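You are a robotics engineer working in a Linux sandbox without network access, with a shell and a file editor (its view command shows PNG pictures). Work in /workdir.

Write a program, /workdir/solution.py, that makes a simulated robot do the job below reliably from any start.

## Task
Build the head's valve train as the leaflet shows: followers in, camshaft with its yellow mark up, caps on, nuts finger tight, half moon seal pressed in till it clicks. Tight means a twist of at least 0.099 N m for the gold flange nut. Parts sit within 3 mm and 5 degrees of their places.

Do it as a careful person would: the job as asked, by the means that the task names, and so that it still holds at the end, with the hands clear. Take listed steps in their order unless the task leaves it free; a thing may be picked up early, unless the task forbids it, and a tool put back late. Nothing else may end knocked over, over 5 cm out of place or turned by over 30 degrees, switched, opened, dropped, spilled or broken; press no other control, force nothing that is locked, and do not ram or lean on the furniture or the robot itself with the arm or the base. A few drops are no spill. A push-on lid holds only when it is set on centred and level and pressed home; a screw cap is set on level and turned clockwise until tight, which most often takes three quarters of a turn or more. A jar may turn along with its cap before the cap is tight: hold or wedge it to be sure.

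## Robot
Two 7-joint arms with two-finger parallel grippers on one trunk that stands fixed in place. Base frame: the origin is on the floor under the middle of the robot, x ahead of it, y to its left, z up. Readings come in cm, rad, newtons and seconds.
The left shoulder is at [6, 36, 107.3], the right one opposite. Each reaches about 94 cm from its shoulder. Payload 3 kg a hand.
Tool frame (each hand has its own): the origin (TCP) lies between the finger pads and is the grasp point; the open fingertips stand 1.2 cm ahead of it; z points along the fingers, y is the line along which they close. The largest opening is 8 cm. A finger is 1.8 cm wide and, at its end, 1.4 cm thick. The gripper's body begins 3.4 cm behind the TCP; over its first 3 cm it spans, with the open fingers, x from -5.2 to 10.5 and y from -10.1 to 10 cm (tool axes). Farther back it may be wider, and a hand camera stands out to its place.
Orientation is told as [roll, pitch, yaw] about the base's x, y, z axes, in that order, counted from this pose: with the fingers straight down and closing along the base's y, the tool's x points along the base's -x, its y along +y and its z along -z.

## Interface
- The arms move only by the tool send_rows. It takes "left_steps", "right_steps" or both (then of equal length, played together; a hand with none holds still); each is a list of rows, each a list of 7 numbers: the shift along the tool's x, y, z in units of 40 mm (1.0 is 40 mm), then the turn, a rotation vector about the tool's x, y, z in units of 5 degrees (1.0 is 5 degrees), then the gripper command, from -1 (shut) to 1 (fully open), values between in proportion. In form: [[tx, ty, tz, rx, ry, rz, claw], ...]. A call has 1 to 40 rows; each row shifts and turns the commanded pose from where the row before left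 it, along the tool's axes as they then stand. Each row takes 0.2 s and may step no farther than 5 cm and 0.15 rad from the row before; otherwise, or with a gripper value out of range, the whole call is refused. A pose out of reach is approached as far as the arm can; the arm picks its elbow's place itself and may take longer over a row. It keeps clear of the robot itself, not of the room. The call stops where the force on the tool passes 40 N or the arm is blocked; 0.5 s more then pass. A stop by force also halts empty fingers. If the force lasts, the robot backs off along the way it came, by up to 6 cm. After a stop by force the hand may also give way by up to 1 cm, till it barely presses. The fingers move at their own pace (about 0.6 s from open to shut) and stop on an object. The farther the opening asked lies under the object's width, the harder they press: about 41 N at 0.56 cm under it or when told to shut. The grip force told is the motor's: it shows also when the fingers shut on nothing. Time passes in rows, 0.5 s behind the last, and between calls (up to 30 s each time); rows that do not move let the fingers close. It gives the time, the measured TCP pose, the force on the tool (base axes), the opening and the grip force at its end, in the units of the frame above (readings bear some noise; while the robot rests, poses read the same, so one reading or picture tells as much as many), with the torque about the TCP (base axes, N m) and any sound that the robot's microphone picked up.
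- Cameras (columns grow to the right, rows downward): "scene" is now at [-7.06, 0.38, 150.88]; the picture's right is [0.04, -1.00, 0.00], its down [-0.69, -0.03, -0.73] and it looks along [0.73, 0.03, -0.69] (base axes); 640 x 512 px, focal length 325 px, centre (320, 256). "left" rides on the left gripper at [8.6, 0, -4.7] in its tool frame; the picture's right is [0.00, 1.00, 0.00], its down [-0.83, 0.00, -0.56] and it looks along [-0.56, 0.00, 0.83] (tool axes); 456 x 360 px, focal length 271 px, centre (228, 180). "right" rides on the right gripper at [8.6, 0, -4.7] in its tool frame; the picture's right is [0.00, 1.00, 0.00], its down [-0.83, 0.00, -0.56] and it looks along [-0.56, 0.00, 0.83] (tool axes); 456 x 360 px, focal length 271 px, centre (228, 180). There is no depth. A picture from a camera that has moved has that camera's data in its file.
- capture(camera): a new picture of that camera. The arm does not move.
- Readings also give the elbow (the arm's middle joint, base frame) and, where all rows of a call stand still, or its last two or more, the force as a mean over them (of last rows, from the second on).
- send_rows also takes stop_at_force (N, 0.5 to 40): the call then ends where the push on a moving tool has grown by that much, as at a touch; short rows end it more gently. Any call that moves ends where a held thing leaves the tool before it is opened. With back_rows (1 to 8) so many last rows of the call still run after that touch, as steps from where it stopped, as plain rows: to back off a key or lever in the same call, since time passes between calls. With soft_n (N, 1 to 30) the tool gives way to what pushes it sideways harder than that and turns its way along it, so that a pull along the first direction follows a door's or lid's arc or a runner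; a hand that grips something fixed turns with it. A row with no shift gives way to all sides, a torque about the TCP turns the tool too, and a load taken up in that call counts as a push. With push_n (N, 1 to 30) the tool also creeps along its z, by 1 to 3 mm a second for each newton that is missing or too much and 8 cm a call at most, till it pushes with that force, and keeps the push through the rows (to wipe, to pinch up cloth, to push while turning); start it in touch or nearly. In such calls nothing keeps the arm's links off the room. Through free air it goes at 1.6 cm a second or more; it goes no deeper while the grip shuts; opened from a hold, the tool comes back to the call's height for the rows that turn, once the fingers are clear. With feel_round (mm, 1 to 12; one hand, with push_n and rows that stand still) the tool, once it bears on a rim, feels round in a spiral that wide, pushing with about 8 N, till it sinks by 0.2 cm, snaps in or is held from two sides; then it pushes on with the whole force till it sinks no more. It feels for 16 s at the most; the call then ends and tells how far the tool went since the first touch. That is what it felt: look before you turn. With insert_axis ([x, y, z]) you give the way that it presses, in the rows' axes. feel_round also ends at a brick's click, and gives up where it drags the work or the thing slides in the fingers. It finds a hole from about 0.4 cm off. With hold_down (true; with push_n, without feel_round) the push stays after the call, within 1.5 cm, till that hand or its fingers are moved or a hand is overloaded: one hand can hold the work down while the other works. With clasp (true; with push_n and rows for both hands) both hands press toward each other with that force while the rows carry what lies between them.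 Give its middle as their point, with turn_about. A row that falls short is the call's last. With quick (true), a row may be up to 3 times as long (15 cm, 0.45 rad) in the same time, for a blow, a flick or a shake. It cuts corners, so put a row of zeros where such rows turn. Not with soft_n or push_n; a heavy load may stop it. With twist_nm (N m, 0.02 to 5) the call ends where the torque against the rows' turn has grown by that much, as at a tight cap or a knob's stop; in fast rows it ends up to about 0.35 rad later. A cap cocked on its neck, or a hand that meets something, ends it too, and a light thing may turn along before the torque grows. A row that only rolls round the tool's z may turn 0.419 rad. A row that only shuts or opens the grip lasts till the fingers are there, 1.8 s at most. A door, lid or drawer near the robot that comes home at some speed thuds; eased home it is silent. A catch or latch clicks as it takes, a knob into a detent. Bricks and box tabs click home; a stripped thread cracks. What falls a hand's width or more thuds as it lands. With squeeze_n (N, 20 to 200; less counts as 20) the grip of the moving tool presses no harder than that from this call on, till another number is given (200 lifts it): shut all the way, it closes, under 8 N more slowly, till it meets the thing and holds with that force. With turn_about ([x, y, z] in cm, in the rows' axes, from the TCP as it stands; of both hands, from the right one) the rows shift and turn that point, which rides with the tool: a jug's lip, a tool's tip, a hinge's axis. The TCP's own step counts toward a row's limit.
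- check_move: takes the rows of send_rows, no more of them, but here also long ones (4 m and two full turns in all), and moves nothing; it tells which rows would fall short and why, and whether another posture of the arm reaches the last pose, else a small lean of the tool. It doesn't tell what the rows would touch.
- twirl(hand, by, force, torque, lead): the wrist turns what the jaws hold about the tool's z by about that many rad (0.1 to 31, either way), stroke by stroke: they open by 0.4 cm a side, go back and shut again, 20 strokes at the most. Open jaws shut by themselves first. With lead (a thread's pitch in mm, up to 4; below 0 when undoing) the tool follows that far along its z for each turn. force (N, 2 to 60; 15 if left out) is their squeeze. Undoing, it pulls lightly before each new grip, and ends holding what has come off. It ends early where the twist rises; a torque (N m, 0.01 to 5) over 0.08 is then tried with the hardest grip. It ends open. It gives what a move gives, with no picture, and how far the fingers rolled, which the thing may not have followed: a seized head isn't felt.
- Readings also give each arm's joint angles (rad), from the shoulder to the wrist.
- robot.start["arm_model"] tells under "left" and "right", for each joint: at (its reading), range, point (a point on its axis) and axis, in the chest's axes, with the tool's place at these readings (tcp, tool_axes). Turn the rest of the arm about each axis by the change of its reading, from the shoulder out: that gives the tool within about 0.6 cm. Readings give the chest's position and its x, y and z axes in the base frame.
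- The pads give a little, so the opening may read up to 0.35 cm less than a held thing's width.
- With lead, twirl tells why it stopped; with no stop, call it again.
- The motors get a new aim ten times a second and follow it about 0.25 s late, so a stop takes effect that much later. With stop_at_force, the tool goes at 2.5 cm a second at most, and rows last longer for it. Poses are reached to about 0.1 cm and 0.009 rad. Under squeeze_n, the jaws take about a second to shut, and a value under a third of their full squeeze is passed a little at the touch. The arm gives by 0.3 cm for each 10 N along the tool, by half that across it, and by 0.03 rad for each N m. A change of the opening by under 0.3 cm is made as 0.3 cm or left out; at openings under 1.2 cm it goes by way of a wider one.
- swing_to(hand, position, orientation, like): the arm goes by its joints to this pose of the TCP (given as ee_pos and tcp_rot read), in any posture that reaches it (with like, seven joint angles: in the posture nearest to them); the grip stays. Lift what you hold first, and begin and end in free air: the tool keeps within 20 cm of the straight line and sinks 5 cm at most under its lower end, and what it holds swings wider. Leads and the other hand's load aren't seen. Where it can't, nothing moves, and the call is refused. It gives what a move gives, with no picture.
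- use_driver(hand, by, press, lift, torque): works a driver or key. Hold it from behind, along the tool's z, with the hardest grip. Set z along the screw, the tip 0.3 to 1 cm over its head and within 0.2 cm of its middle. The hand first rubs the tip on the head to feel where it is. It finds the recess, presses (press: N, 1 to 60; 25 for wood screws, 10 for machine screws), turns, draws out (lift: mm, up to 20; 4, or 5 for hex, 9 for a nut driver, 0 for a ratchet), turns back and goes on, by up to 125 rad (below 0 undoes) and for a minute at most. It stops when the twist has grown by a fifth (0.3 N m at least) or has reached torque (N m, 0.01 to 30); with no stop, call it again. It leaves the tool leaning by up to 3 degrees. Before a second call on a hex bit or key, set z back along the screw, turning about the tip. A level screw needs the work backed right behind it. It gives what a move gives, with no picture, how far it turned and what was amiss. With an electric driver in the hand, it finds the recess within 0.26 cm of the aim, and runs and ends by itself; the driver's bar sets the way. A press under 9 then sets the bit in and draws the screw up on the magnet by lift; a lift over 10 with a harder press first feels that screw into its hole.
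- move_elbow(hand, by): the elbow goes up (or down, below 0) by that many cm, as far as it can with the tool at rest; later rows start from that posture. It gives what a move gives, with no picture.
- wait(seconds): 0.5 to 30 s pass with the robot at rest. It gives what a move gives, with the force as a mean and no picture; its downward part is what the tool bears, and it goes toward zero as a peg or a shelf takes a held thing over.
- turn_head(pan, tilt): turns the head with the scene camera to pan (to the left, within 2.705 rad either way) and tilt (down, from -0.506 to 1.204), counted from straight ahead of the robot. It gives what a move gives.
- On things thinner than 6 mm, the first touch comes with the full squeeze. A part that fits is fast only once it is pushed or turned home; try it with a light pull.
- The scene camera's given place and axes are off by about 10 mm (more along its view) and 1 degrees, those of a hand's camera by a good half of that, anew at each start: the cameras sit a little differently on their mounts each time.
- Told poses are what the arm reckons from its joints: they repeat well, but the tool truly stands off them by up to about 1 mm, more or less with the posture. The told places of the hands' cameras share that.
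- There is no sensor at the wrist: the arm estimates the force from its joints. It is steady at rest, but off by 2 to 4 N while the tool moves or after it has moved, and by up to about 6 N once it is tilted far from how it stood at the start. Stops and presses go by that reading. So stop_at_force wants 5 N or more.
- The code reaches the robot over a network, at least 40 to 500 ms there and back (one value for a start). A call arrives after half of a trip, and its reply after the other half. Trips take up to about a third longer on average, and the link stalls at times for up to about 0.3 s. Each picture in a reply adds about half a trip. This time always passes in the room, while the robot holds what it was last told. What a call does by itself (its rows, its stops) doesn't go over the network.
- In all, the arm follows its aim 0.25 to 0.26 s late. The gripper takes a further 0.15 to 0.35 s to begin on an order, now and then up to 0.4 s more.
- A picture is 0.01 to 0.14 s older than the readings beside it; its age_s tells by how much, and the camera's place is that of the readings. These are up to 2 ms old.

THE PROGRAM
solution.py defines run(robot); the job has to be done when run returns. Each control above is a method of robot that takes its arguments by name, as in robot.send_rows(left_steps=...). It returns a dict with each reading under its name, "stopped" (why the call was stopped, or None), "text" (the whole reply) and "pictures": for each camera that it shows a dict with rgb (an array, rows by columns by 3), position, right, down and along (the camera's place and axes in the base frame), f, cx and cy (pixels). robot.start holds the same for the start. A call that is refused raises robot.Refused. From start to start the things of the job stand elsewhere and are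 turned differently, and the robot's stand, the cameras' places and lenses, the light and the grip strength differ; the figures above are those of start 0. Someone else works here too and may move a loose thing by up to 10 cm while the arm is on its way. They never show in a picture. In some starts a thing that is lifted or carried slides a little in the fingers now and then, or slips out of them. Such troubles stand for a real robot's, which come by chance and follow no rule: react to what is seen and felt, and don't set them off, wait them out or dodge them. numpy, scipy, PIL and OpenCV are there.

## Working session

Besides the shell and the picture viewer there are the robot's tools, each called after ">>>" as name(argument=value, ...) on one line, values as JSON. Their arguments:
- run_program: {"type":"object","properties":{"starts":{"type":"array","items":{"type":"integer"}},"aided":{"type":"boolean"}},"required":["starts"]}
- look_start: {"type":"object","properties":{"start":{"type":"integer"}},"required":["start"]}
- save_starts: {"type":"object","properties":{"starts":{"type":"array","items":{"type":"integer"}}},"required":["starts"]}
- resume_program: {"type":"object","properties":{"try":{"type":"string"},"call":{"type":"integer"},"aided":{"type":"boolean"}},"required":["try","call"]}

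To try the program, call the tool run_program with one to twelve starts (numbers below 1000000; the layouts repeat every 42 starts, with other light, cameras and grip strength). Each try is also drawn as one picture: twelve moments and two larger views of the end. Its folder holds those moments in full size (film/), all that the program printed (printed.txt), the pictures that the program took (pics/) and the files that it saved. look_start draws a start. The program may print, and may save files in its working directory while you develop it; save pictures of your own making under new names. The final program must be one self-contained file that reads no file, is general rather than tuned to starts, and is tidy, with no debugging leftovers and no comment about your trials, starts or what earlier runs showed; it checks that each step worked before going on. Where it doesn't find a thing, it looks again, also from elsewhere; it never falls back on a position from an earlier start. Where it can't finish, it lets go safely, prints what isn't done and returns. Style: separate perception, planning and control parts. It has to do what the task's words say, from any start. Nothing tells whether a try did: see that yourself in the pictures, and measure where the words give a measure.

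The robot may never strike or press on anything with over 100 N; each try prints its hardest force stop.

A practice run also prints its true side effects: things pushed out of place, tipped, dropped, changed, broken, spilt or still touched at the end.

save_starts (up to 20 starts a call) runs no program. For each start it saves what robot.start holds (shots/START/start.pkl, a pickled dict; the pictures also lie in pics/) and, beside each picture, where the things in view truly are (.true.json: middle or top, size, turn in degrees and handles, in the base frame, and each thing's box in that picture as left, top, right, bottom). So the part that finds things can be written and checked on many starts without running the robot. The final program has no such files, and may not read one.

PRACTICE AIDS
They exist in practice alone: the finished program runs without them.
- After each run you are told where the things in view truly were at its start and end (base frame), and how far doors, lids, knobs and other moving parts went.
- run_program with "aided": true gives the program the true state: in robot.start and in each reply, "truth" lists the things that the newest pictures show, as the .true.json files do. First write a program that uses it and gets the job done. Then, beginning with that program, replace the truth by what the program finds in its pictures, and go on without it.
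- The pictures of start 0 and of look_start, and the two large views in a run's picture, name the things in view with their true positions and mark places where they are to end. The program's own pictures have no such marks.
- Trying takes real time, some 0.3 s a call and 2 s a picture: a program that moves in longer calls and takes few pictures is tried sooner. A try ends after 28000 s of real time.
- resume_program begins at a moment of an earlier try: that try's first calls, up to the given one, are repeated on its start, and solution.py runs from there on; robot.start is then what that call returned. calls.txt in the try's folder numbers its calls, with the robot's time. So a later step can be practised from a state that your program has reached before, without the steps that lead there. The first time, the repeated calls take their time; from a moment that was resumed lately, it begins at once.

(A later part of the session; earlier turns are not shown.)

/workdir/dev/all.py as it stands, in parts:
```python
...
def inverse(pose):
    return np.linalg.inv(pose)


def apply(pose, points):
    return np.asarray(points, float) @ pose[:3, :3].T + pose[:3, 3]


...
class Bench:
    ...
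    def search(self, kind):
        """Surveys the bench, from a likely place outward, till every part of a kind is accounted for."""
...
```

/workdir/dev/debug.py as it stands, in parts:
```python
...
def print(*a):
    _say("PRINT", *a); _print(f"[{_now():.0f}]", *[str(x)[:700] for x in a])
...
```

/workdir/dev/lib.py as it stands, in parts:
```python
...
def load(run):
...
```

```bash
cd /workdir; cat > /tmp/t.py <<'EOF'
import glob,re,os
tot={}
for d in sorted(glob.glob('/workdir/runs/02[5-9]_*')+glob.glob('/workdir/runs/03[0-5]_*')):
    s='';k='?'
    for l in open(d+'/log.txt'):
        m=re.search(r'> fit (\w+)',l)
        if m: k={'follower':'f','camshaft':'w','cap':'c','nut':'n','seal':'s'}[m.group(1)]
        if re.search(r'> (insert|set_down)',l): s+=k
        if 'left the tool' in l or 'not in the fingers' in l: s=s[:-1]+s[-1].upper()
        if 'forced drop' in l: s=s[:-1]+'-'
    for c in s: tot[c]=tot.get(c,0)+1
    if s!=s.lower(): print(os.path.basename(d),s)
print(tot)
EOF
python /tmp/t.py
```

```text
025_start5 ffFffFfff
026_start5 Fffffffffwcccccccccc
027_start3 ffffffffwcccnNnnnnnnnnnnnNnn
028_start20 fFfFffFfFFfffw
028_start3 Fffffffff
028_start6 ffffffffFfwcc
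029_start20 fFfffffFff
029_start26 ffffffffwcccnnNnnn
029_start3 fFfffFfffwcccnnnnnn
031_start0 -fffff-fFf-
033_start48 ffFfffffFffffwcccnnnnnnss
034_start49 ffFfffffwcccnnnnnnss
034_start54 ffffffffWw
034_start56 fffFffFffffffwcCccnnnnnnss
034_start70 ffffffFfffwcccnnnnnnss
034_start82 ffffffffwCccnnnnnnss
035_start15 -wwwwwwwwwwwwwwwS
{'f': 431, 'F': 21, 'w': 62, 'c': 126, 'n': 187, 's': 54, 'N': 3, '-': 62, 'W': 1, 'C': 2, 'S': 1}
```

```bash
cd /workdir && for r in 26 4 8 13; do echo "== $r"; grep -e IDENT -e PRINT -e DROP -e "< plan" -e "< inspect" runs/035_start$r/log.txt | sed 's/  */ /g; s/ cpu.*//; s/\[[0-9, ]*\] ->/->/; s/\(\.[0-9]\)[0-9]\+\([] |)]\)/\1\2/g' | awk -v r=$r '{s=$0; gsub(/[\[\]]/," ",s); split(s,f," "); t=f[1]+0; if ((r==26 && t>600 && t<900)||(r==4 && t>1060 && t<1200)||(r==8&&t>560&&t<730)||(r==13&&t>1590)) print}' | cut -c1-190; done
```

```text
== 26
[ 636.6] < plan [cap(-2.2 -22.9 -11.1 | 90.0 0.0 0.0), Leg[right take(-2.2 -22.9 -8.4 | 90.0 -23.0 0.0) leave(0.0 9.6 3.8 | 0.0 -23.0 0.0) last=True w=1.6 cost=2.2]]
[ 651.4] PRINT the cap is not where it was
[ 651.4] DROP cap near [ -2.2 -23.0 -4.9 ]
[ 706.7] IDENT cap [ -0.2 -25.2 -9.9] -> [ -0.0 -25.2 -10.1] tilt 0 TRUE ['[ -0.0 -25.2 -10.2] tilt 0', '[ 2.4 -23.0 -10.2] tilt 0']
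[ 706.7] < inspect [1.593, cap(-0.0 -25.2 -11.2 | 91.3 0.0 0.0)]
[ 706.7] PRINT no way to bring the cap to its place
[ 706.7] DROP cap near [ -1.5 -25.2 2.3]
[ 785.0] IDENT cap [ 2.2 -23.0 -10.0] -> [ 2.4 -23.0 -10.1] tilt 0 TRUE ['[ -0.0 -25.2 -10.2] tilt 0', '[ 2.4 -23.0 -10.2] tilt 0']
[ 785.0] < inspect [1.650, cap(2.4 -23.0 -11.2 | 90.0 0.0 0.0)]
[ 785.0] PRINT no way to bring the cap to its place
[ 785.0] DROP cap near [ 3.3 -23.7 2.3 ]
[ 868.3] IDENT cap [ -0.1 -25.2 -9.9] -> [ -0.0 -25.2 -10.1] tilt 0 TRUE ['[ -0.0 -25.2 -10.2] tilt 0', '[ 2.4 -23.0 -10.2] tilt 0']
[ 868.3] < inspect [1.555, cap(-0.0 -25.2 -11.2 | 91.5 0.0 0.0)]
[ 868.3] PRINT no way to bring the cap to its place
[ 868.3] DROP cap near [ -1.5 -25.2 2.3 ]
== 4
[ 1068.4] PRINT STUCK no way to bring the camshaft to its place
[ 1073.7] < plan [seal(6.5 -24.1 -9.4 | 3.1 0.0 0.0), Leg[right take(6.5 -24.1 -8.5 | 93.1 -18.0 -6.0) leave(-20.2 28.5 -9.5 | 60.0 -18.0 -6.0) last=False w=3.3 cost=12.5]]
[ 1084.9] < plan [seal(6.4 -24.3 -9.4 | 3.1 0.0 0.0), Leg[right take(6.4 -24.3 -8.6 | 93.1 -18.0 -6.0) leave(-20.2 28.5 -9.5 | 60.0 -18.0 -6.0) last=False w=3.3 cost=12.5]]
[ 1101.9] DROP seal from [ 6.4 -24.3 -10.3] at [ 5.8 -19.4 7.1]
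[ 1101.9] PRINT forced drop
[ 1101.9] DROP seal near [ 5.8 -19.4 7.1]
[ 1125.2] IDENT seal [ 6.0 -20.7 -10.2] -> [ 6.2 -21.9 -10.3] tilt 0 TRUE ['[ 6.1 -21.9 -10.5] tilt 0']
[ 1125.2] < inspect [1.201, seal(6.2 -21.9 -9.5 | -1.7 0.0 0.0)]
[ 1125.2] < plan [seal(6.2 -21.9 -9.5 | -1.7 0.0 0.0), Leg[right take(6.2 -21.9 -9.1 | -23.7 -0.0 18.0) leave(-13.5 -14.5 -10.0 | -22.0 -0.0 18.0) last=False w=1.3 cost=22.2]]
[ 1162.7] PRINT no way to bring the seal to its place
[ 1162.7] DROP seal near [ 6.1 -21.9 -5.6]
[ 1192.7] IDENT seal [ 6. -20.6 -10.2] -> [ 6.2 -21.9 -10.3] tilt 0 TRUE ['[ 6.1 -21.9 -10.5] tilt 0']
[ 1192.7] < inspect [1.229, seal(6.2 -21.9 -9.5 | -2.0 0.0 0.0)]
[ 1192.7] PRINT no way to bring the seal to its place
[ 1192.7] DROP seal near [ 2.3 -14.3 5.1]
== 8
[ 570.5] < plan [seal(9.1 -24.7 -10.5 | -1.0 0.0 0.0), Leg[right take(9.1 -24.7 -9.9 | 165.0 12.0 -15.0) leave(-17.1 -1.9 -8.8 | 46.0 12.0 -15.0) last=False w=1.3 cost=16.9]]
[ 582.7] < plan [seal(8.8 -24.3 -9.4 | 4.2 0.0 0.0), Leg[right take(8.8 -24.3 -8.9 | 170.2 12.0 -18.0) leave(-17.1 -1.9 -8.8 | 46.0 12.0 -18.0) last=False w=1.3 cost=17.2]]
[ 598.1] DROP seal from [ 8.8 -24.3 -10.2] at [ 7.5 -22.6 6.8]
[ 598.1] PRINT forced drop
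[ 598.1] DROP seal near [ 7.5 -22.6 6.8]
[ 619.2] IDENT seal [ 8.6 -21.2 -10.2] -> [ 8.9 -22.2 -10.5] tilt 90 TRUE ['[ 8.8 -22.1 -10.7] tilt 90']
[ 619.2] < inspect [1.339, seal(8.6 -21.4 -10.5 | -162.2 0.0 90.0)]
[ 619.2] PRINT no way to bring the seal to its place
[ 619.2] DROP seal near [ 5.2 -19.2 6.2]
[ 669.0] IDENT seal [ 8.6 -21.1 -10.2] -> [ 8.9 -22.2 -10.6] tilt 90 TRUE ['[ 8.8 -22.1 -10.7] tilt 90']
[ 669.0] < inspect [1.334, seal(8.6 -21.4 -10.6 | -163.1 0.0 90.0)]
[ 669.0] PRINT no way to bring the seal to its place
[ 669.0] DROP seal near [ 2.3 -17.5 5.0]
[ 719.8] IDENT seal [ 8.5 -21.1 -10.1] -> [ 10.8 -22.3 -11.4] tilt 90 TRUE ['[ 8.8 -22.1 -10.7] tilt 90']
[ 719.8] < inspect [1.065, seal(10.0 -21.9 -11.4 | -119.6 0.0 90.0)]
[ 719.8] PRINT no way to bring the seal to its place
[ 719.8] DROP seal near [ 5.1 -19.1 6.2]
== 13
[ 1596.9] DROP seal from [-20.1 17.3 -11.2 ] at [-19.9 17.3 -2.0]
[ 1596.9] PRINT forced drop
[ 1596.9] DROP seal near [-19.9 17.3 -2.0]
[ 1636.4] IDENT seal [-18.5 1.2 -9.2] -> [-20.3 4.4 -11.3] tilt 90 TRUE []
[ 1636.4] < inspect [0.398, seal(-20.7 5.1 -11.3 | -146.4 0.0 90.0)]
[ 1692.0] IDENT seal [-18.1 5.6 -9.2] -> [-20. 6.9 -11.2] tilt 90 TRUE []
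[ 1692.0] < inspect [0.450, seal(-20.6 6.4 -11.2 | -48.2 0.0 90.0)]
[ 1745.2] IDENT seal [-18.1 14.9 -10.2 ] -> [-18.6 17.2 -11.4] tilt 90 TRUE ['[-18.5 17.3 -11.4] tilt 90', '[-18.6 17.1 -11.5] tilt 90']
[ 1745.2] < inspect [1.508, seal(-17.8 17.3 -11.4 | 92.0 0.0 90.0)]
[ 1745.2] PRINT no way to bring the seal to its place
[ 1745.2] PRINT STUCK DEV:
[ 1745.2] PRINT stopped: DEV:
[ 1782.3] PRINT not done: 1 x seal
```

```bash
cd /workdir && cat > /tmp/t.py <<'EOF'
exec(open('/workdir/dev/lib.py').read())
import re
N={"cam follower":"follower","new camshaft":"camshaft","cam cap":"cap","gold flange nut":"nut","half moon seal":"seal"}
out=[]
for d in sorted(glob.glob('/workdir/runs/02[5-9]_*')+glob.glob('/workdir/runs/03[0-5]_*')):
    try: L=pickle.load(open(d+'/log.pkl','rb'))
    except Exception: continue
    times=[]; k='?'
    for l in open(d+'/log.txt'):
        m=re.search(r'> fit (\w+)',l)
        if m: k=m.group(1)
        if 'PRINT the part left' in l or 'PRINT forced drop' in l: times.append((float(l[1:8]),k))
    for n,(t,k) in enumerate(times):
        before=[]; found=None
        for v in L['views']:
            ts=[(apply(inverse(v['origin']),x['centre']),x) for x in v['truth'] or [] if N.get(x['name'])==k]
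            if v['time']<t: before+= [c for c,_ in ts]
            elif v['time']<t+900 and found is None:
                for c,x in ts:
                    seated=abs(c[0])<3 and abs(c[1])<15.5 and c[2]>-3.5 and not x.get('tilt')
                    if all(np.linalg.norm(c-b)>0.6 for b in before) and not seated: found=(c,x)
        if found: out.append((k,*found[0].round(1),found[1].get('tilt') or 0,found[1].get('yaw')))
        else: out.append((k,np.nan,np.nan,np.nan,0,0))
pickle.dump(out,open('/workdir/dev/landings.pkl','wb'))
for k in N.values():
    print(k,' '.join(f"({x:.0f},{y:.0f},{z:.0f}/{t})" for kk,x,y,z,t,_ in out if kk==k))
EOF
python /tmp/t.py
```

```text
follower (-16,21,-10/0) (0,12,-2/11) (-7,27,-8/1) (-7,27,-8/1) (-7,21,-8/10) (-7,21,-8/10) (-7,21,-8/10) (-14,22,-9/76) (2,21,-9/0) (-0,-7,-2/58) (-58,9,-83/90) (0,-3,-1/1) (0,12,-2/46) (-0,-12,-2/136) (-7,-19,-10/25) (-8,-17,-10/90) (-20,20,-11/90) (-19,25,-11/180) (-13,22,-11/180) (-17,24,-11/0) (-16,23,-11/0) (-13,33,-10/90) (-13,33,-10/90) (nan,nan,nan/0) (-13,23,-10/90) (0,-6,-2/42) (-14,18,-8/30) (-0,-2,-2/12) (-16,45,-83/90) (-16,45,-83/90) (-0,-7,-2/161) (-0,-7,-2/161) (-21,16,-11/0) (-6,27,-9/90) (-6,27,-9/90) (-23,12,-11/0) (-21,-38,-83/90) (-18,18,-11/0) (-64,50,-83/0) (nan,nan,nan/0) (-15,-16,-8/65) (-15,-16,-8/65) (-15,26,-9/0) (-10,11,-11/0) (-15,24,-9/0) (0,12,-2/89) (-14,27,-9/0) (-21,23,-11/180) (-17,28,-11/0) (-8,15,-11/90) (-17,21,-8/0) (0,12,-1/1) (0,12,-1/1) (-9,24,-9/0) (-14,23,-10/90) (nan,nan,nan/0) (-5,21,-9/0) (-5,21,-9/0) (-8,26,-9/0)
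camshaft (-14,1,-8/119) (-0,-1,8/1) (-13,1,-10/23) (-19,-0,-10/19) (0,-1,-0/2) (-17,0,-10/12) (-16,0,-9/24) (-17,1,-9/33) (-12,1,-10/4) (-18,1,0/35) (0,-1,8/1) (-12,-0,-10/133)
cap (nan,nan,nan/0) (nan,nan,nan/0) (-10,-27,-10/90)
nut (-15,-17,-12/0)
seal (-19,17,-12/90) (nan,nan,nan/0) (nan,nan,nan/0) (nan,nan,nan/0) (6,-22,-10/0) (9,-22,-11/90) (nan,nan,nan/0)
```

```bash
cd /workdir; ls; ls dev dev/src; wc -l dev/src/*; ls runs | tail -30
```

```text
dev
pics
runs
shots
solution.py
start0
summ.py
view
dev:
Q.pkl
all.py
ba0.py
base.py
base2.py
brief.sh
build.sh
debug.py
drops.py
e1.py
e10.py
e11.py
e12.py
e13.py
e14.py
e2.py
e3.py
e4.py
e5.py
e6.py
e7.py
e8.py
e9.py
ed.py
landings.pkl
lg.sh
lib.py
meas.py
mont.py
pairs.py
plan_test.py
resume.py
sheet.py
show.py
slides.py
src
src_028
src_029
src_032
src_034
story.py
tools.py
x_data.py
x_drop.py
x_fol.py
x_force.py
x_force2.py
x_ident.py
x_prep.py
x_skip.py
x_wrist.py

dev/src:
a_geometry.py
b_things.py
c_perception.py
d_finding.py
e_planning.py
f_control.py
g_job.py
   160 dev/src/a_geometry.py
   169 dev/src/b_things.py
   121 dev/src/c_perception.py
   315 dev/src/d_finding.py
   501 dev/src/e_planning.py
   153 dev/src/f_control.py
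   682 dev/src/g_job.py
  2101 total
032_start20
032_start21
033_start45
033_start47
033_start48
033_start62
034_start44
034_start49
034_start50
034_start53
034_start54
034_start56
034_start58
034_start63
034_start65
034_start68
034_start70
034_start82
035_start10
035_start12
035_start13
035_start15
035_start17
035_start2
035_start26
035_start27
035_start30
035_start4
035_start8
035_start9
```

```bash
cd /workdir; ls runs/035_start12; tail -30 runs/035_start12/printed.txt; tail -20 runs/035_start12/log.txt | cut -c1-250; tail -5 runs/035_start12/calls.txt | cut -c1-250
```

```text
calls.txt
film
film.png
log.txt
pics
printed.txt
solution.py
v0.png
v1.png
v10.png
v11.png
v12.png
v13.png
v14.png
v15.png
v16.png
v17.png
v18.png
v19.png
v2.png
v20.png
v21.png
v22.png
v23.png
v24.png
v25.png
v26.png
v27.png
v28.png
v3.png
v4.png
v5.png
v6.png
v7.png
v8.png
v9.png
[136] forced drop
[  131.8]      < seen [(4.71 -0.00 0.42 | 90.8 -25.0 178.2), 0.344] cpu 0.1
[  133.6]      > insert hold(4.71 0.00 0.31 | 90.0 -25.0 180.0) (0.00 0.00 0.00 | -0.0 0.0 -0.0)
[  136.4]        #66 left 9 {} (-14.74 -2.74 5.18 | -84.0 -0.0 24.9) gap 3.04 F [0.9, 0.1, -0.4] |  ['heard: thud']
[  136.4]        DROP camshaft from [-14.97   0.61  -7.78] at [-14.74  -2.74   5.18]
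[  136.4]    PRINT forced drop
[  136.4]    DROP camshaft near [-14.74  -2.74   5.18]
[  136.4]    > recover camshaft [-14.74  -2.74   5.18] []
[  139.1]      look 23 left (-20.32 -10.12 5.73 | -120.0 42.0 -0.1)  q [ 0.7  0.9  0.2  1.2 -0.9  1.5 -0.9]
[  139.1]      > newcomers camshaft view23 -11.450 0.136
[  139.1]        likeness camshaft(-18.91 1.76 -8.03 | 168.4 0.0 0.0) [view23] 0.15
[  139.1]        likeness camshaft(-20.43 -7.76 -7.90 | 173.5 0.0 0.0) [view23] 0.14
[  139.1]      < newcomers [camshaft(-18.91 1.76 -8.03 | 168.4 0.0 0.0)] cpu 9.8
[  139.1]      > newcomers camshaft view23 -2.550 0.136
[  139.1]      < newcomers [] cpu 9.8
[  139.1]      > inspect camshaft [-18.62   3.13  -8.03]
[  160.6]        look 24 left (-23.65 -5.58 6.75 | -120.0 42.0 -0.1)  q [ 0.7  0.7  0.3  1.5 -0.9  1.4 -0.8]
[  167.0]        look 25 left (-13.51 11.79 6.83 | 60.0 41.9 0.1)  q [0.1 0.6 0.2 1.6 0.6 1.2 1. ]
[  180.0]        look 26 right (-27.21 8.21 6.77 | 149.9 42.0 0.1)  q [ 1.   0.5 -0.1  1.9 -1.   0.9 -1. ]
[  187.2]        look 27 right (-13.56 -5.60 6.76 | -59.9 41.8 -0.0)  q [ 0.3  0.7 -0.1  1.6  0.8  1.2  0.9]
[  193.6]        look 28 right (-23.54 11.94 6.81 | 119.7 41.9 0.0)  q [ 0.9  0.8 -0.   1.3 -0.7  1.4 -0.9]
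75 180.1 s capture
76 187.2 s send_rows
77 187.2 s capture
78 193.6 s send_rows
79 193.6 s capture
```

```bash
cd /workdir/dev/src; cat a_geometry.py b_things.py c_perception.py
```

```text
"""Builds the valve train of a cylinder head with two arms.

The order is the leaflet's: followers, camshaft, caps, nuts, half moon seal.
Lengths are in cm, angles in degrees and forces in N; a pose is a 4 x 4 matrix.

The file has five parts: geometry, perception, planning, control and the job.
"""
import itertools
from contextlib import suppress
from dataclasses import dataclass, replace

import cv2
import numpy as np
from scipy.ndimage import gaussian_filter1d, map_coordinates
from scipy.optimize import least_squares
from scipy.spatial.transform import Rotation


class Trouble(Exception):
    """A step did not work out; the caller may try it again."""


# ============================================================================
# Geometry: poses, and the shapes of the head, the parts and the hand
# ============================================================================

def shift(x=0.0, y=0.0, z=0.0):
    pose = np.eye(4)
    pose[:3, 3] = x, y, z
    return pose


def spin(x=0.0, y=0.0, z=0.0):
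    """The pose turned by a rotation vector."""
    pose = np.eye(4)
    pose[:3, :3] = Rotation.from_rotvec([x, y, z], degrees=True).as_matrix()
    return pose


def inverse(pose):
    return np.linalg.inv(pose)


def apply(pose, points):
    return np.asarray(points, float) @ pose[:3, :3].T + pose[:3, 3]


def wrap(angle):
    return (angle + 180) % 360 - 180


def yaw_of(pose):
    return np.degrees(np.arctan2(pose[1, 0], pose[0, 0]))


def unrolled(pose):
    """The pose turned about its own y till its z is on top."""
    return pose @ spin(y=np.degrees(np.arctan2(pose[2, 0], pose[2, 2])))


def angle_between(a, b):
    return np.degrees(np.arccos(np.clip(a @ b / np.linalg.norm(a) / np.linalg.norm(b), -1, 1)))


def sin(angle):
    return np.sin(np.radians(angle))


def cos(angle):
    return np.cos(np.radians(angle))


FINGERS_DOWN = spin(y=180)


def tool_pose(position, yaw=0.0, pitch=0.0, roll=0.0):
    """A positive pitch leans the wrist away from the camera's side."""
    return shift(*position) @ spin(z=yaw) @ spin(y=pitch) @ spin(x=roll) @ FINGERS_DOWN


def arc(radius, start=0, end=360, count=24):
    angles = np.linspace(start, end, count, endpoint=end - start < 360)
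    return radius * np.c_[cos(angles), sin(angles)]


class Prism:
    """An anticlockwise outline drawn out from low to high along the last of its axes."""

    GRAIN = 0.04

    def __init__(self, outline, low, high, axes="xyz"):
        self.outline, self.low, self.high = np.array(outline, float), low, high
        self.axes = np.eye(3)[["xyz".index(axis) for axis in axes]]
        self.corner = self.outline.min(0) - 2 * self.GRAIN
        cells = np.round((self.outline - self.corner) / self.GRAIN).astype(np.int32)
        mask = cv2.fillPoly(np.zeros(cells.max(0)[::-1] + 3, np.uint8), [cells], 1)
        self.mask = cv2.erode(mask, np.ones((3, 3), np.uint8)).T > 0

    @property
    def corners(self):
        return np.array([[*corner, level] for corner in self.outline for level in (self.low, self.high)]) @ self.axes

    def contains(self, points):
        local = points @ self.axes.T
        cells = np.round((local[..., :2] - self.corner) / self.GRAIN).astype(int)
        cells = np.clip(cells, 0, np.array(self.mask.shape) - 1)
        between = (local[..., 2] > self.low + self.GRAIN) & (local[..., 2] < self.high - self.GRAIN)
        return between & self.mask[cells[..., 0], cells[..., 1]]

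    def edges(self, spacing):
        """Rows of point, tangent, normal (only where the surface is round) and dark side."""
        rows, none = [], np.zeros(3)
        sides = np.roll(self.outline, -1, 0) - self.outline
        normals = sides[:, ::-1] * [1, -1] / np.linalg.norm(sides, axis=1)[:, None]
        for corner, side, normal, before in zip(self.outline, sides, normals, np.roll(normals, 1, 0)):
            for share, level in itertools.product(shares(np.linalg.norm(side), spacing), (self.low, self.high)):
                rows.append([[*corner + share * side, level], [-normal[1], normal[0], 0], none, none])
            rounded = [*(normal + before) / 2, 0] if angle_between(normal, before) < 25 else none
            for share in shares(self.high - self.low, spacing):
                rows.append([[*corner, self.low + share * (self.high - self.low)], [0, 0, 1], rounded, none])
        return np.array(rows, float) @ self.axes


def shares(length, spacing):
    count = max(1, round(length / spacing))
    return (np.arange(count) + 0.5) / count


def dark_disc(centre, radius, count=24):
    """Edge rows of a hole or a dark face that looks along z."""
    outward = np.c_[arc(1, count=count), np.zeros(count)]
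    return np.stack([centre + radius * outward, np.cross([0, 0, 1], outward), 0 * outward, -outward], 1)


class Shape:
    """A part as the cameras see it: the edges of some prisms, and its dark discs."""

    def __init__(self, prisms, discs=(), spacing=0.25):
        self.prisms = prisms
        self.rows = np.concatenate([prism.edges(spacing) for prism in prisms] + list(discs))
        self.centre = (self.points.min(0) + self.points.max(0)) / 2
        self.radius = np.linalg.norm(self.points - self.centre, axis=1).max()

    @property
    def points(self):
        return self.rows[:, 0]

    @property
    def height(self):
        return max(prism.corners[:, 2].max() for prism in self.prisms)

    def seen_from(self, eye):
        """The edge rows that show from a point of the part's own frame."""
        sight = eye - self.points
        sight /= np.linalg.norm(sight, axis=1)[:, None]
        shows = np.abs(np.sum(self.rows[:, 2] * sight, 1)) < sin(7.5)
        shows &= np.abs(np.sum(self.rows[:, 1] * sight, 1)) < cos(20)
        rays = self.points[shows, None] + np.geomspace(0.1, 6, 24)[:, None] * sight[shows, None]
        hidden = np.any([prism.contains(rays).any(1) for prism in self.prisms], 0)
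        return self.rows[shows][~hidden]


# The head's frame lies on the camshaft's axis at the middle bearing, with z up,
# y toward the seal's end and x across, away from the robot.
BORES = (-12.3, -6.9, -2.7, 2.7, 6.9, 12.3)
BEARINGS = (0.0, 9.6, -9.6)
STUD_X, STUD_TOP = 2.4, 3.1
NOTCH_Y = 15.2
BENCH_Z, FLOOR_Z = -12.05, -2.55
BOLT_HOLES = np.array([[x, y, -2.25] for x in (-4.2, 4.2) for y in (-13.7, -4.8, 4.8, 13.7)])
BOLT_HOLE_RADIUS = 0.46

# Obstacles are blocks of (middle x, middle y, half x, half y, top) in their owner's frame.
HEAD_BLOCKS = (
    [(0, 0, 6.2, 15.4, FLOOR_Z), (0, 0, 7.4, 14, FLOOR_Z)]
    + [(x, y, 1.05, 1.05, z) for x, y, z in BOLT_HOLES]
    + [(side * 5.85, 0, 0.35, 15.4, 0) for side in (-1, 1)]
    + [(0, side * NOTCH_Y, 6.2, 0.3, 0) for side in (-1, 1)]
    + [(0, side * 11.3, 9.3, 2.0, BENCH_Z + 2.5) for side in (-1, 1)]
    + [(0, y, 3.35, 0.8, 0) for y in BEARINGS]
    + [(x, y, 0.4, 0.4, STUD_TOP) for x in (-STUD_X, STUD_X) for y in BEARINGS])
LEAFLET_BLOCKS = [(22.7 + step, 0, 10, 22.8, 1.6 * step - 2.9) for step in range(18)]
RACK_POSE, RACK_BLOCKS = shift(-4.4, 36.8) @ spin(z=8), [(37, 16.5, 38, 17.5, 16.5)]
IGNITION_BLOCKS = [(0, -73, 25, 20, 5), (35, -65, 20, 20, 18), (-17.2, -43, 1.5, 6.5, -7.5), (13.5, -43, 1.5, 6.5, -7.5)]
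FIXED_BLOCKS = HEAD_BLOCKS + LEAFLET_BLOCKS + IGNITION_BLOCKS
REST_PLATE = -3.3
REST_BLOCKS = [(0, 0, 3.6, 13.5, REST_PLATE), (0, 9.6, 2.6, 1, 0), (0, -9.6, 2.6, 1, 0)]

SPROCKET_Y, MARK_RADIUS = -16.45, 3.6


@dataclass(eq=False)
class Kind:
    """A sort of part. Its frame has the axes of the head's when it is built in.

    It looks the same after a turn by symmetry about its z. Fallen, it lies with one of the tilts about its x.
    """

    name: str
    shape: Shape
    symmetry: int
    tilts: tuple = (0, 90, 180)


def follower_shape():
    return Shape([Prism(arc(1.48), 0, 2.55)], [dark_disc([0, 0, 2.6], 1.215, 48)])


def camshaft_shape():
    stretches = [(1.1, SPROCKET_Y, 14.0), (3.1, SPROCKET_Y - 0.35, SPROCKET_Y + 0.35)]
    stretches += [(1.2, y - 0.9, y + 0.9) for y in BEARINGS]
    stretches += [(1.6, y - 0.7, y + 0.7) for y in BORES]
    stretches += [(1.55, y - 0.15, y + 0.15) for y in (-8.45, -10.75)]
    return Shape([Prism(arc(radius), low, high, "zxy") for radius, low, high in stretches], spacing=0.4)


def cap_shape():
    back = [(3.35, 0), (3.35, 1.9), (1.7, 2), (0.8, 2.12), (-0.8, 2.12), (-1.7, 2), (-3.35, 1.9), (-3.35, 0)]
    body = Prism(np.vstack([back, arc(1.2, 180, 0, 12)]), -0.8, 0.8, "xzy")
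    return Shape([body], [dark_disc([x, 0, z], 0.42) for x in (-STUD_X, STUD_X) for z in (0, 2)])


def nut_shape():
    prisms = [Prism(arc(0.75, count=6), 0.15, 1.05), Prism(arc(0.78), 0, 0.15)]
    return Shape(prisms, [dark_disc([0, 0, z], 0.38) for z in (0, 1.1)], spacing=0.12)


def seal_shape(cradled=False):
    layers = [(1.67, -0.66, -0.35), (1.4, -0.55, 0.55), (1.67, 0.35, 0.66)]
    prisms = [Prism(arc(radius, 180, 360, 13), low, high, "xzy") for radius, low, high in layers]
    if cradled:
        block = [(-2.42, -0.84), (-2.42, -1.75), (2.42, -1.75), (2.42, -0.84)]
        prisms.append(Prism(np.vstack([block, arc(1.67, 330, 210, 9)]), -0.7, 0.7, "xzy"))
    shape = Shape(prisms, spacing=0.15)
    flush = np.all(np.abs(shape.points) < [1.38, 0.6, 0.01], 1) | (np.abs(np.abs(shape.points[:, 1]) - 0.55) < 1e-6)
    shape.rows = shape.rows[~flush]
    return shape


FOLLOWER = Kind("follower", follower_shape(), 10, (0, 25, 48, 70, 90, 110, 132, 155, 180))
CAMSHAFT = Kind("camshaft", camshaft_shape(), 360, (0,))
CAP = Kind("cap", cap_shape(), 180)
NUT = Kind("nut", nut_shape(), 60)
SEAL = Kind("seal", seal_shape(), 180)
CRADLED_SEAL = seal_shape(cradled=True)


@dataclass(eq=False)
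class Part:
    """One part. It has a seat once it is in one, and is fitted when that has been checked."""

    kind: Kind
    pose: np.ndarray
    cradled: bool = False
    seat: np.ndarray = None
    fitted: bool = False

    @property
    def shape(self):
        return CRADLED_SEAL if self.cradled else self.kind.shape

    @property
    def centre(self):
        return apply(self.pose, self.shape.centre)

    @property
    def foot(self):
        return apply(self.pose, self.shape.points)[:, 2].min()

    @property
    def core(self):
        """Points well inside the part."""
        return apply(self.pose, self.shape.centre + 0.7 * (self.shape.points[::5] - self.shape.centre))

    @property
    def upright(self):
        return self.kind is CAMSHAFT or self.pose[2, 2] > cos(12)

    @property
    def over_seat(self):
        return self.pose[2, 3] - self.seat[2, 3]

    @property
    def in_head(self):
        return np.all(np.abs(self.centre[:2]) < [7, 16]) and self.centre[2] > FLOOR_Z - 2

    def at(self, pose):
        return replace(self, pose=pose)

    def overlaps(self, other):
        if np.linalg.norm(self.centre - other.centre) > self.shape.radius + other.shape.radius:
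            return False
        core = apply(inverse(other.pose), self.core)
        return np.any([prism.contains(core) for prism in other.shape.prisms], 0).mean() > 0.1

    def resting(self, x, y, level, yaw=0.0):
        """The part turned by a yaw and set on a level surface with its middle over x, y."""
        turned = self.at(spin(z=yaw) @ self.pose)
        return self.at(shift(x - turned.centre[0], y - turned.centre[1], level - turned.foot) @ turned.pose)


def box_points(x, y, z, spacing=0.9):
    """Points on the faces of a box that is given by its three spans."""
    ticks = [np.linspace(low, high, int(np.ceil(abs(high - low) / spacing)) + 1) for low, high in (x, y, z)]
    points = np.stack(np.meshgrid(*ticks), -1).reshape(-1, 3)
    return points[np.any((points == [x[0], y[0], z[0]]) | (points == [x[1], y[1], z[1]]), 1)]


# The hand in its tool frame: body, rear tab, camera and wrist.
CAMERA_MOUNT = shift(8.6, 0, -4.7) @ spin(y=-34.17) @ spin(z=90)
HAND_BODY = np.vstack([
    box_points((-1.95, 1.95), (-10.1, 10.1), (-7, -3.4), 1.0),
    box_points((-3.1, 3.1), (-10.1, 10.1), (-11, -7), 2.1),
    box_points((-5.2, -3.1), (-1.8, 1.8), (-7, -4.5)),
    box_points((2, 9.5), (-1.8, 1.8), (-6, -4.7)),
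    box_points((9.5, 10.8), (-1.8, 1.8), (-8, -6)),
    box_points((-4.8, 4.8), (-9.5, 9.5), (-15, -11), 2.4),
    box_points((-4.8, 4.8), (-4.8, 4.8), (-28, -15), 2.4)])
WRIST_BACK, WRIST_OFFSET, WRIST_RADIUS = 20.7, 8.8, 5.5

# The forearm's end round the wrist, with x away from the shoulder and y toward the other arm.
FOREARM_END = box_points((-14, 6), (-6, 14), (-6, 6), 3.4)


def finger_points(opening):
    finger = np.vstack([box_points((-0.9, 0.9), (0, 1.4), (-0.6, 1.2)),
                        box_points((-1.1, 1.1), (0, 2.0), (-1.8, -0.9)),
                        box_points((-1.1, 1.1), (0, 2.7), (-3.4, -2.2))]) + [0, opening / 2, 0]
    return np.vstack([finger, finger * [1, -1, 1]])


# ============================================================================
# Perception: the hand cameras, the head's place and the parts' poses
# ============================================================================

class View:
    """A hand camera's picture, with the poses of the tool and the camera and the fingers' gap."""

    def __init__(self, picture, tool, mount, gap):
        self.rgb = picture["rgb"].astype(np.float32)
        self.focal = picture["f"]
        self.middle = np.array([picture["cx"], picture["cy"]]) - 0.5
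        self.tool, self.mount, self.gap = tool, mount, gap
        self.edges = edge_field(self.rgb)

    @property
    def eye(self):
        return (self.tool @ self.mount)[:3, 3]

    def project(self, points, mount=None):
        local = apply(inverse(self.tool @ (self.mount if mount is None else mount)), points)
        return self.middle + self.focal * local[..., :2] / np.maximum(local[..., 2:], 1e-3)

    def shows(self, points, margin=2):
        """Which points are in the picture and not behind the fingers."""
        pixels = self.project(points)
        shown = np.all((pixels >= margin) & (pixels < np.array(self.rgb.shape[1::-1]) - margin), -1)
        eye = self.mount[:3, 3]
        sights = apply(inverse(self.tool), points) - eye
        for face in (1.0, -1.0):
            share = (face - eye[0]) / np.minimum(sights[..., 0], -1e-3)
            _, y, z = np.moveaxis(eye + share[..., None] * sights, -1, 0)
            shown &= (share > 1) | (z > 1.35) | (np.abs(y) < self.gap / 2 - 0.05)
        return shown

    def sights(self, pixels):
        """The directions in which pixels look."""
        local = np.concatenate([(pixels - self.middle) / self.focal, np.ones_like(pixels[..., :1])], -1)
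        return local @ (self.tool @ self.mount)[:3, :3].T / np.linalg.norm(local, axis=-1, keepdims=True)

    def colours(self, points):
        return sample(self.rgb, self.project(points))

    def plan(self, centre, radius, scale):
        """The level plane round a point as seen from above: colours, points, and which are in view."""
        steps = np.arange(-round(radius * scale), round(radius * scale) + 1) / scale
        points = centre + np.stack([*np.meshgrid(steps, steps), np.zeros((len(steps),) * 2)], -1)
        return self.colours(points), points, self.shows(points)


def sample(image, pixels):
    if image.ndim == 3:
        return np.stack([sample(image[..., channel], pixels) for channel in range(3)], -1)
    return map_coordinates(image, [pixels[..., 1], pixels[..., 0]], order=1, mode="nearest")


def edge_field(rgb):
    """Gradients as complex numbers that point to the brighter side: about 1 on a clear edge, 0 beside it."""
    smooth = cv2.GaussianBlur(rgb, (0, 0), 0.8)
    slopes = (cv2.Scharr(smooth, -1, 1, 0) + 1j * cv2.Scharr(smooth, -1, 0, 1)) / 32
    slope = np.take_along_axis(slopes, np.abs(slopes).argmax(2)[..., None], 2)[..., 0]
    strength = np.abs(slope).astype(np.float32)
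    grain = 0.3 + 1.5 * np.percentile(strength[strength > 0], 30)
    return slope / (cv2.dilate(strength, np.ones((5, 5), np.uint8)) + grain)


def visible_rows(part, view):
    return part.shape.seen_from(apply(inverse(part.pose), view.eye))


def edge_profiles(part, view, offsets):
    """The part's visible edge points, their normals in the picture, and the evidence along these."""
    rows = visible_rows(part, view)
    rows = rows[view.shows(apply(part.pose, rows[:, 0]))]
    points = apply(part.pose, rows[:, 0])
    pixels = view.project(points)
    along, darker = ((view.project(apply(part.pose, rows[:, 0] + 0.01 * rows[:, k])) - pixels) @ [1, 1j] for k in (1, 3))
    normals = 1j * along / np.abs(along)
    sides = -np.sign((darker * normals.conj()).real) * rows[:, 3].any(1)
    spots = (pixels @ [1, 1j])[:, None] + offsets * normals[:, None]
    slopes = sample(view.edges, np.stack([spots.real, spots.imag], -1)) * normals.conj()[:, None]
    evidence = np.maximum(slopes.real ** 2 - 3 * slopes.imag ** 2, 0) * (slopes.real * sides[:, None] >= 0)
    return points, np.c_[normals.real, normals.imag], evidence, 1.0 + np.abs(sides)


def agreement(part, view):
    """The share of the part's edges that the picture bears out; edges of every direction must show."""
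    _, normals, evidence, weights = edge_profiles(part, view, np.array([-0.7, 0, 0.7]))
    if len(weights) < 20 + len(visible_rows(part, view)) * (0.15 if part.kind is CAMSHAFT else 0.3):
        return 0.0
    directions = np.c_[cos(np.arange(0, 180, 22.5)), sin(np.arange(0, 180, 22.5))]
    groups = weights * (directions @ normals.T) ** 8
    return np.exp(np.mean(np.log(0.01 + groups @ evidence.max(1) / (groups.sum(1) + 1e-6))))


def moved(pose, pivot, motion):
    """The pose after a motion of (shift, rotation vector) about a point."""
    return shift(*pivot + motion[:3]) @ spin(*motion[3:]) @ shift(*-pivot) @ pose


def align(part, views, freedoms):
    """Fits a part to the pictures; each freedom is a motion as large as the doubt about it."""
    freedoms = np.array(freedoms, float)
    offsets = np.arange(-24, 24.1, 0.5)
    trials = np.random.default_rng(0).uniform(-1, 1, (2500, len(freedoms)))
    for width in (1, 0.5, 0.25, 0.1, 0.04):
        votes = np.zeros(len(trials))
        for view in views:
            points, normals, evidence, weights = edge_profiles(part, view, offsets)
            if len(points) == 0:
                continue
            steps = [view.project(apply(moved(np.eye(4), part.centre, 0.01 * motion), points)) for motion in freedoms]
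            gains = 100 * width * np.sum((np.array(steps) - view.project(points)) * normals, 2)
            blur = np.sqrt(np.mean(gains ** 2) * len(freedoms)) / len(trials) ** (1 / len(freedoms))
            evidence = gaussian_filter1d(evidence, 0.5 + 2 * blur, axis=1)
            cells = np.clip(np.round(2 * (trials @ gains - offsets[0])).astype(int), 0, len(offsets) - 1)
            votes += evidence[np.arange(len(points)), cells] @ weights
        best = trials[np.argsort(votes)[-1 if width > 0.2 else -8:]].mean(0)
        part = part.at(moved(part.pose, part.centre, width * best @ freedoms))
    return part
```

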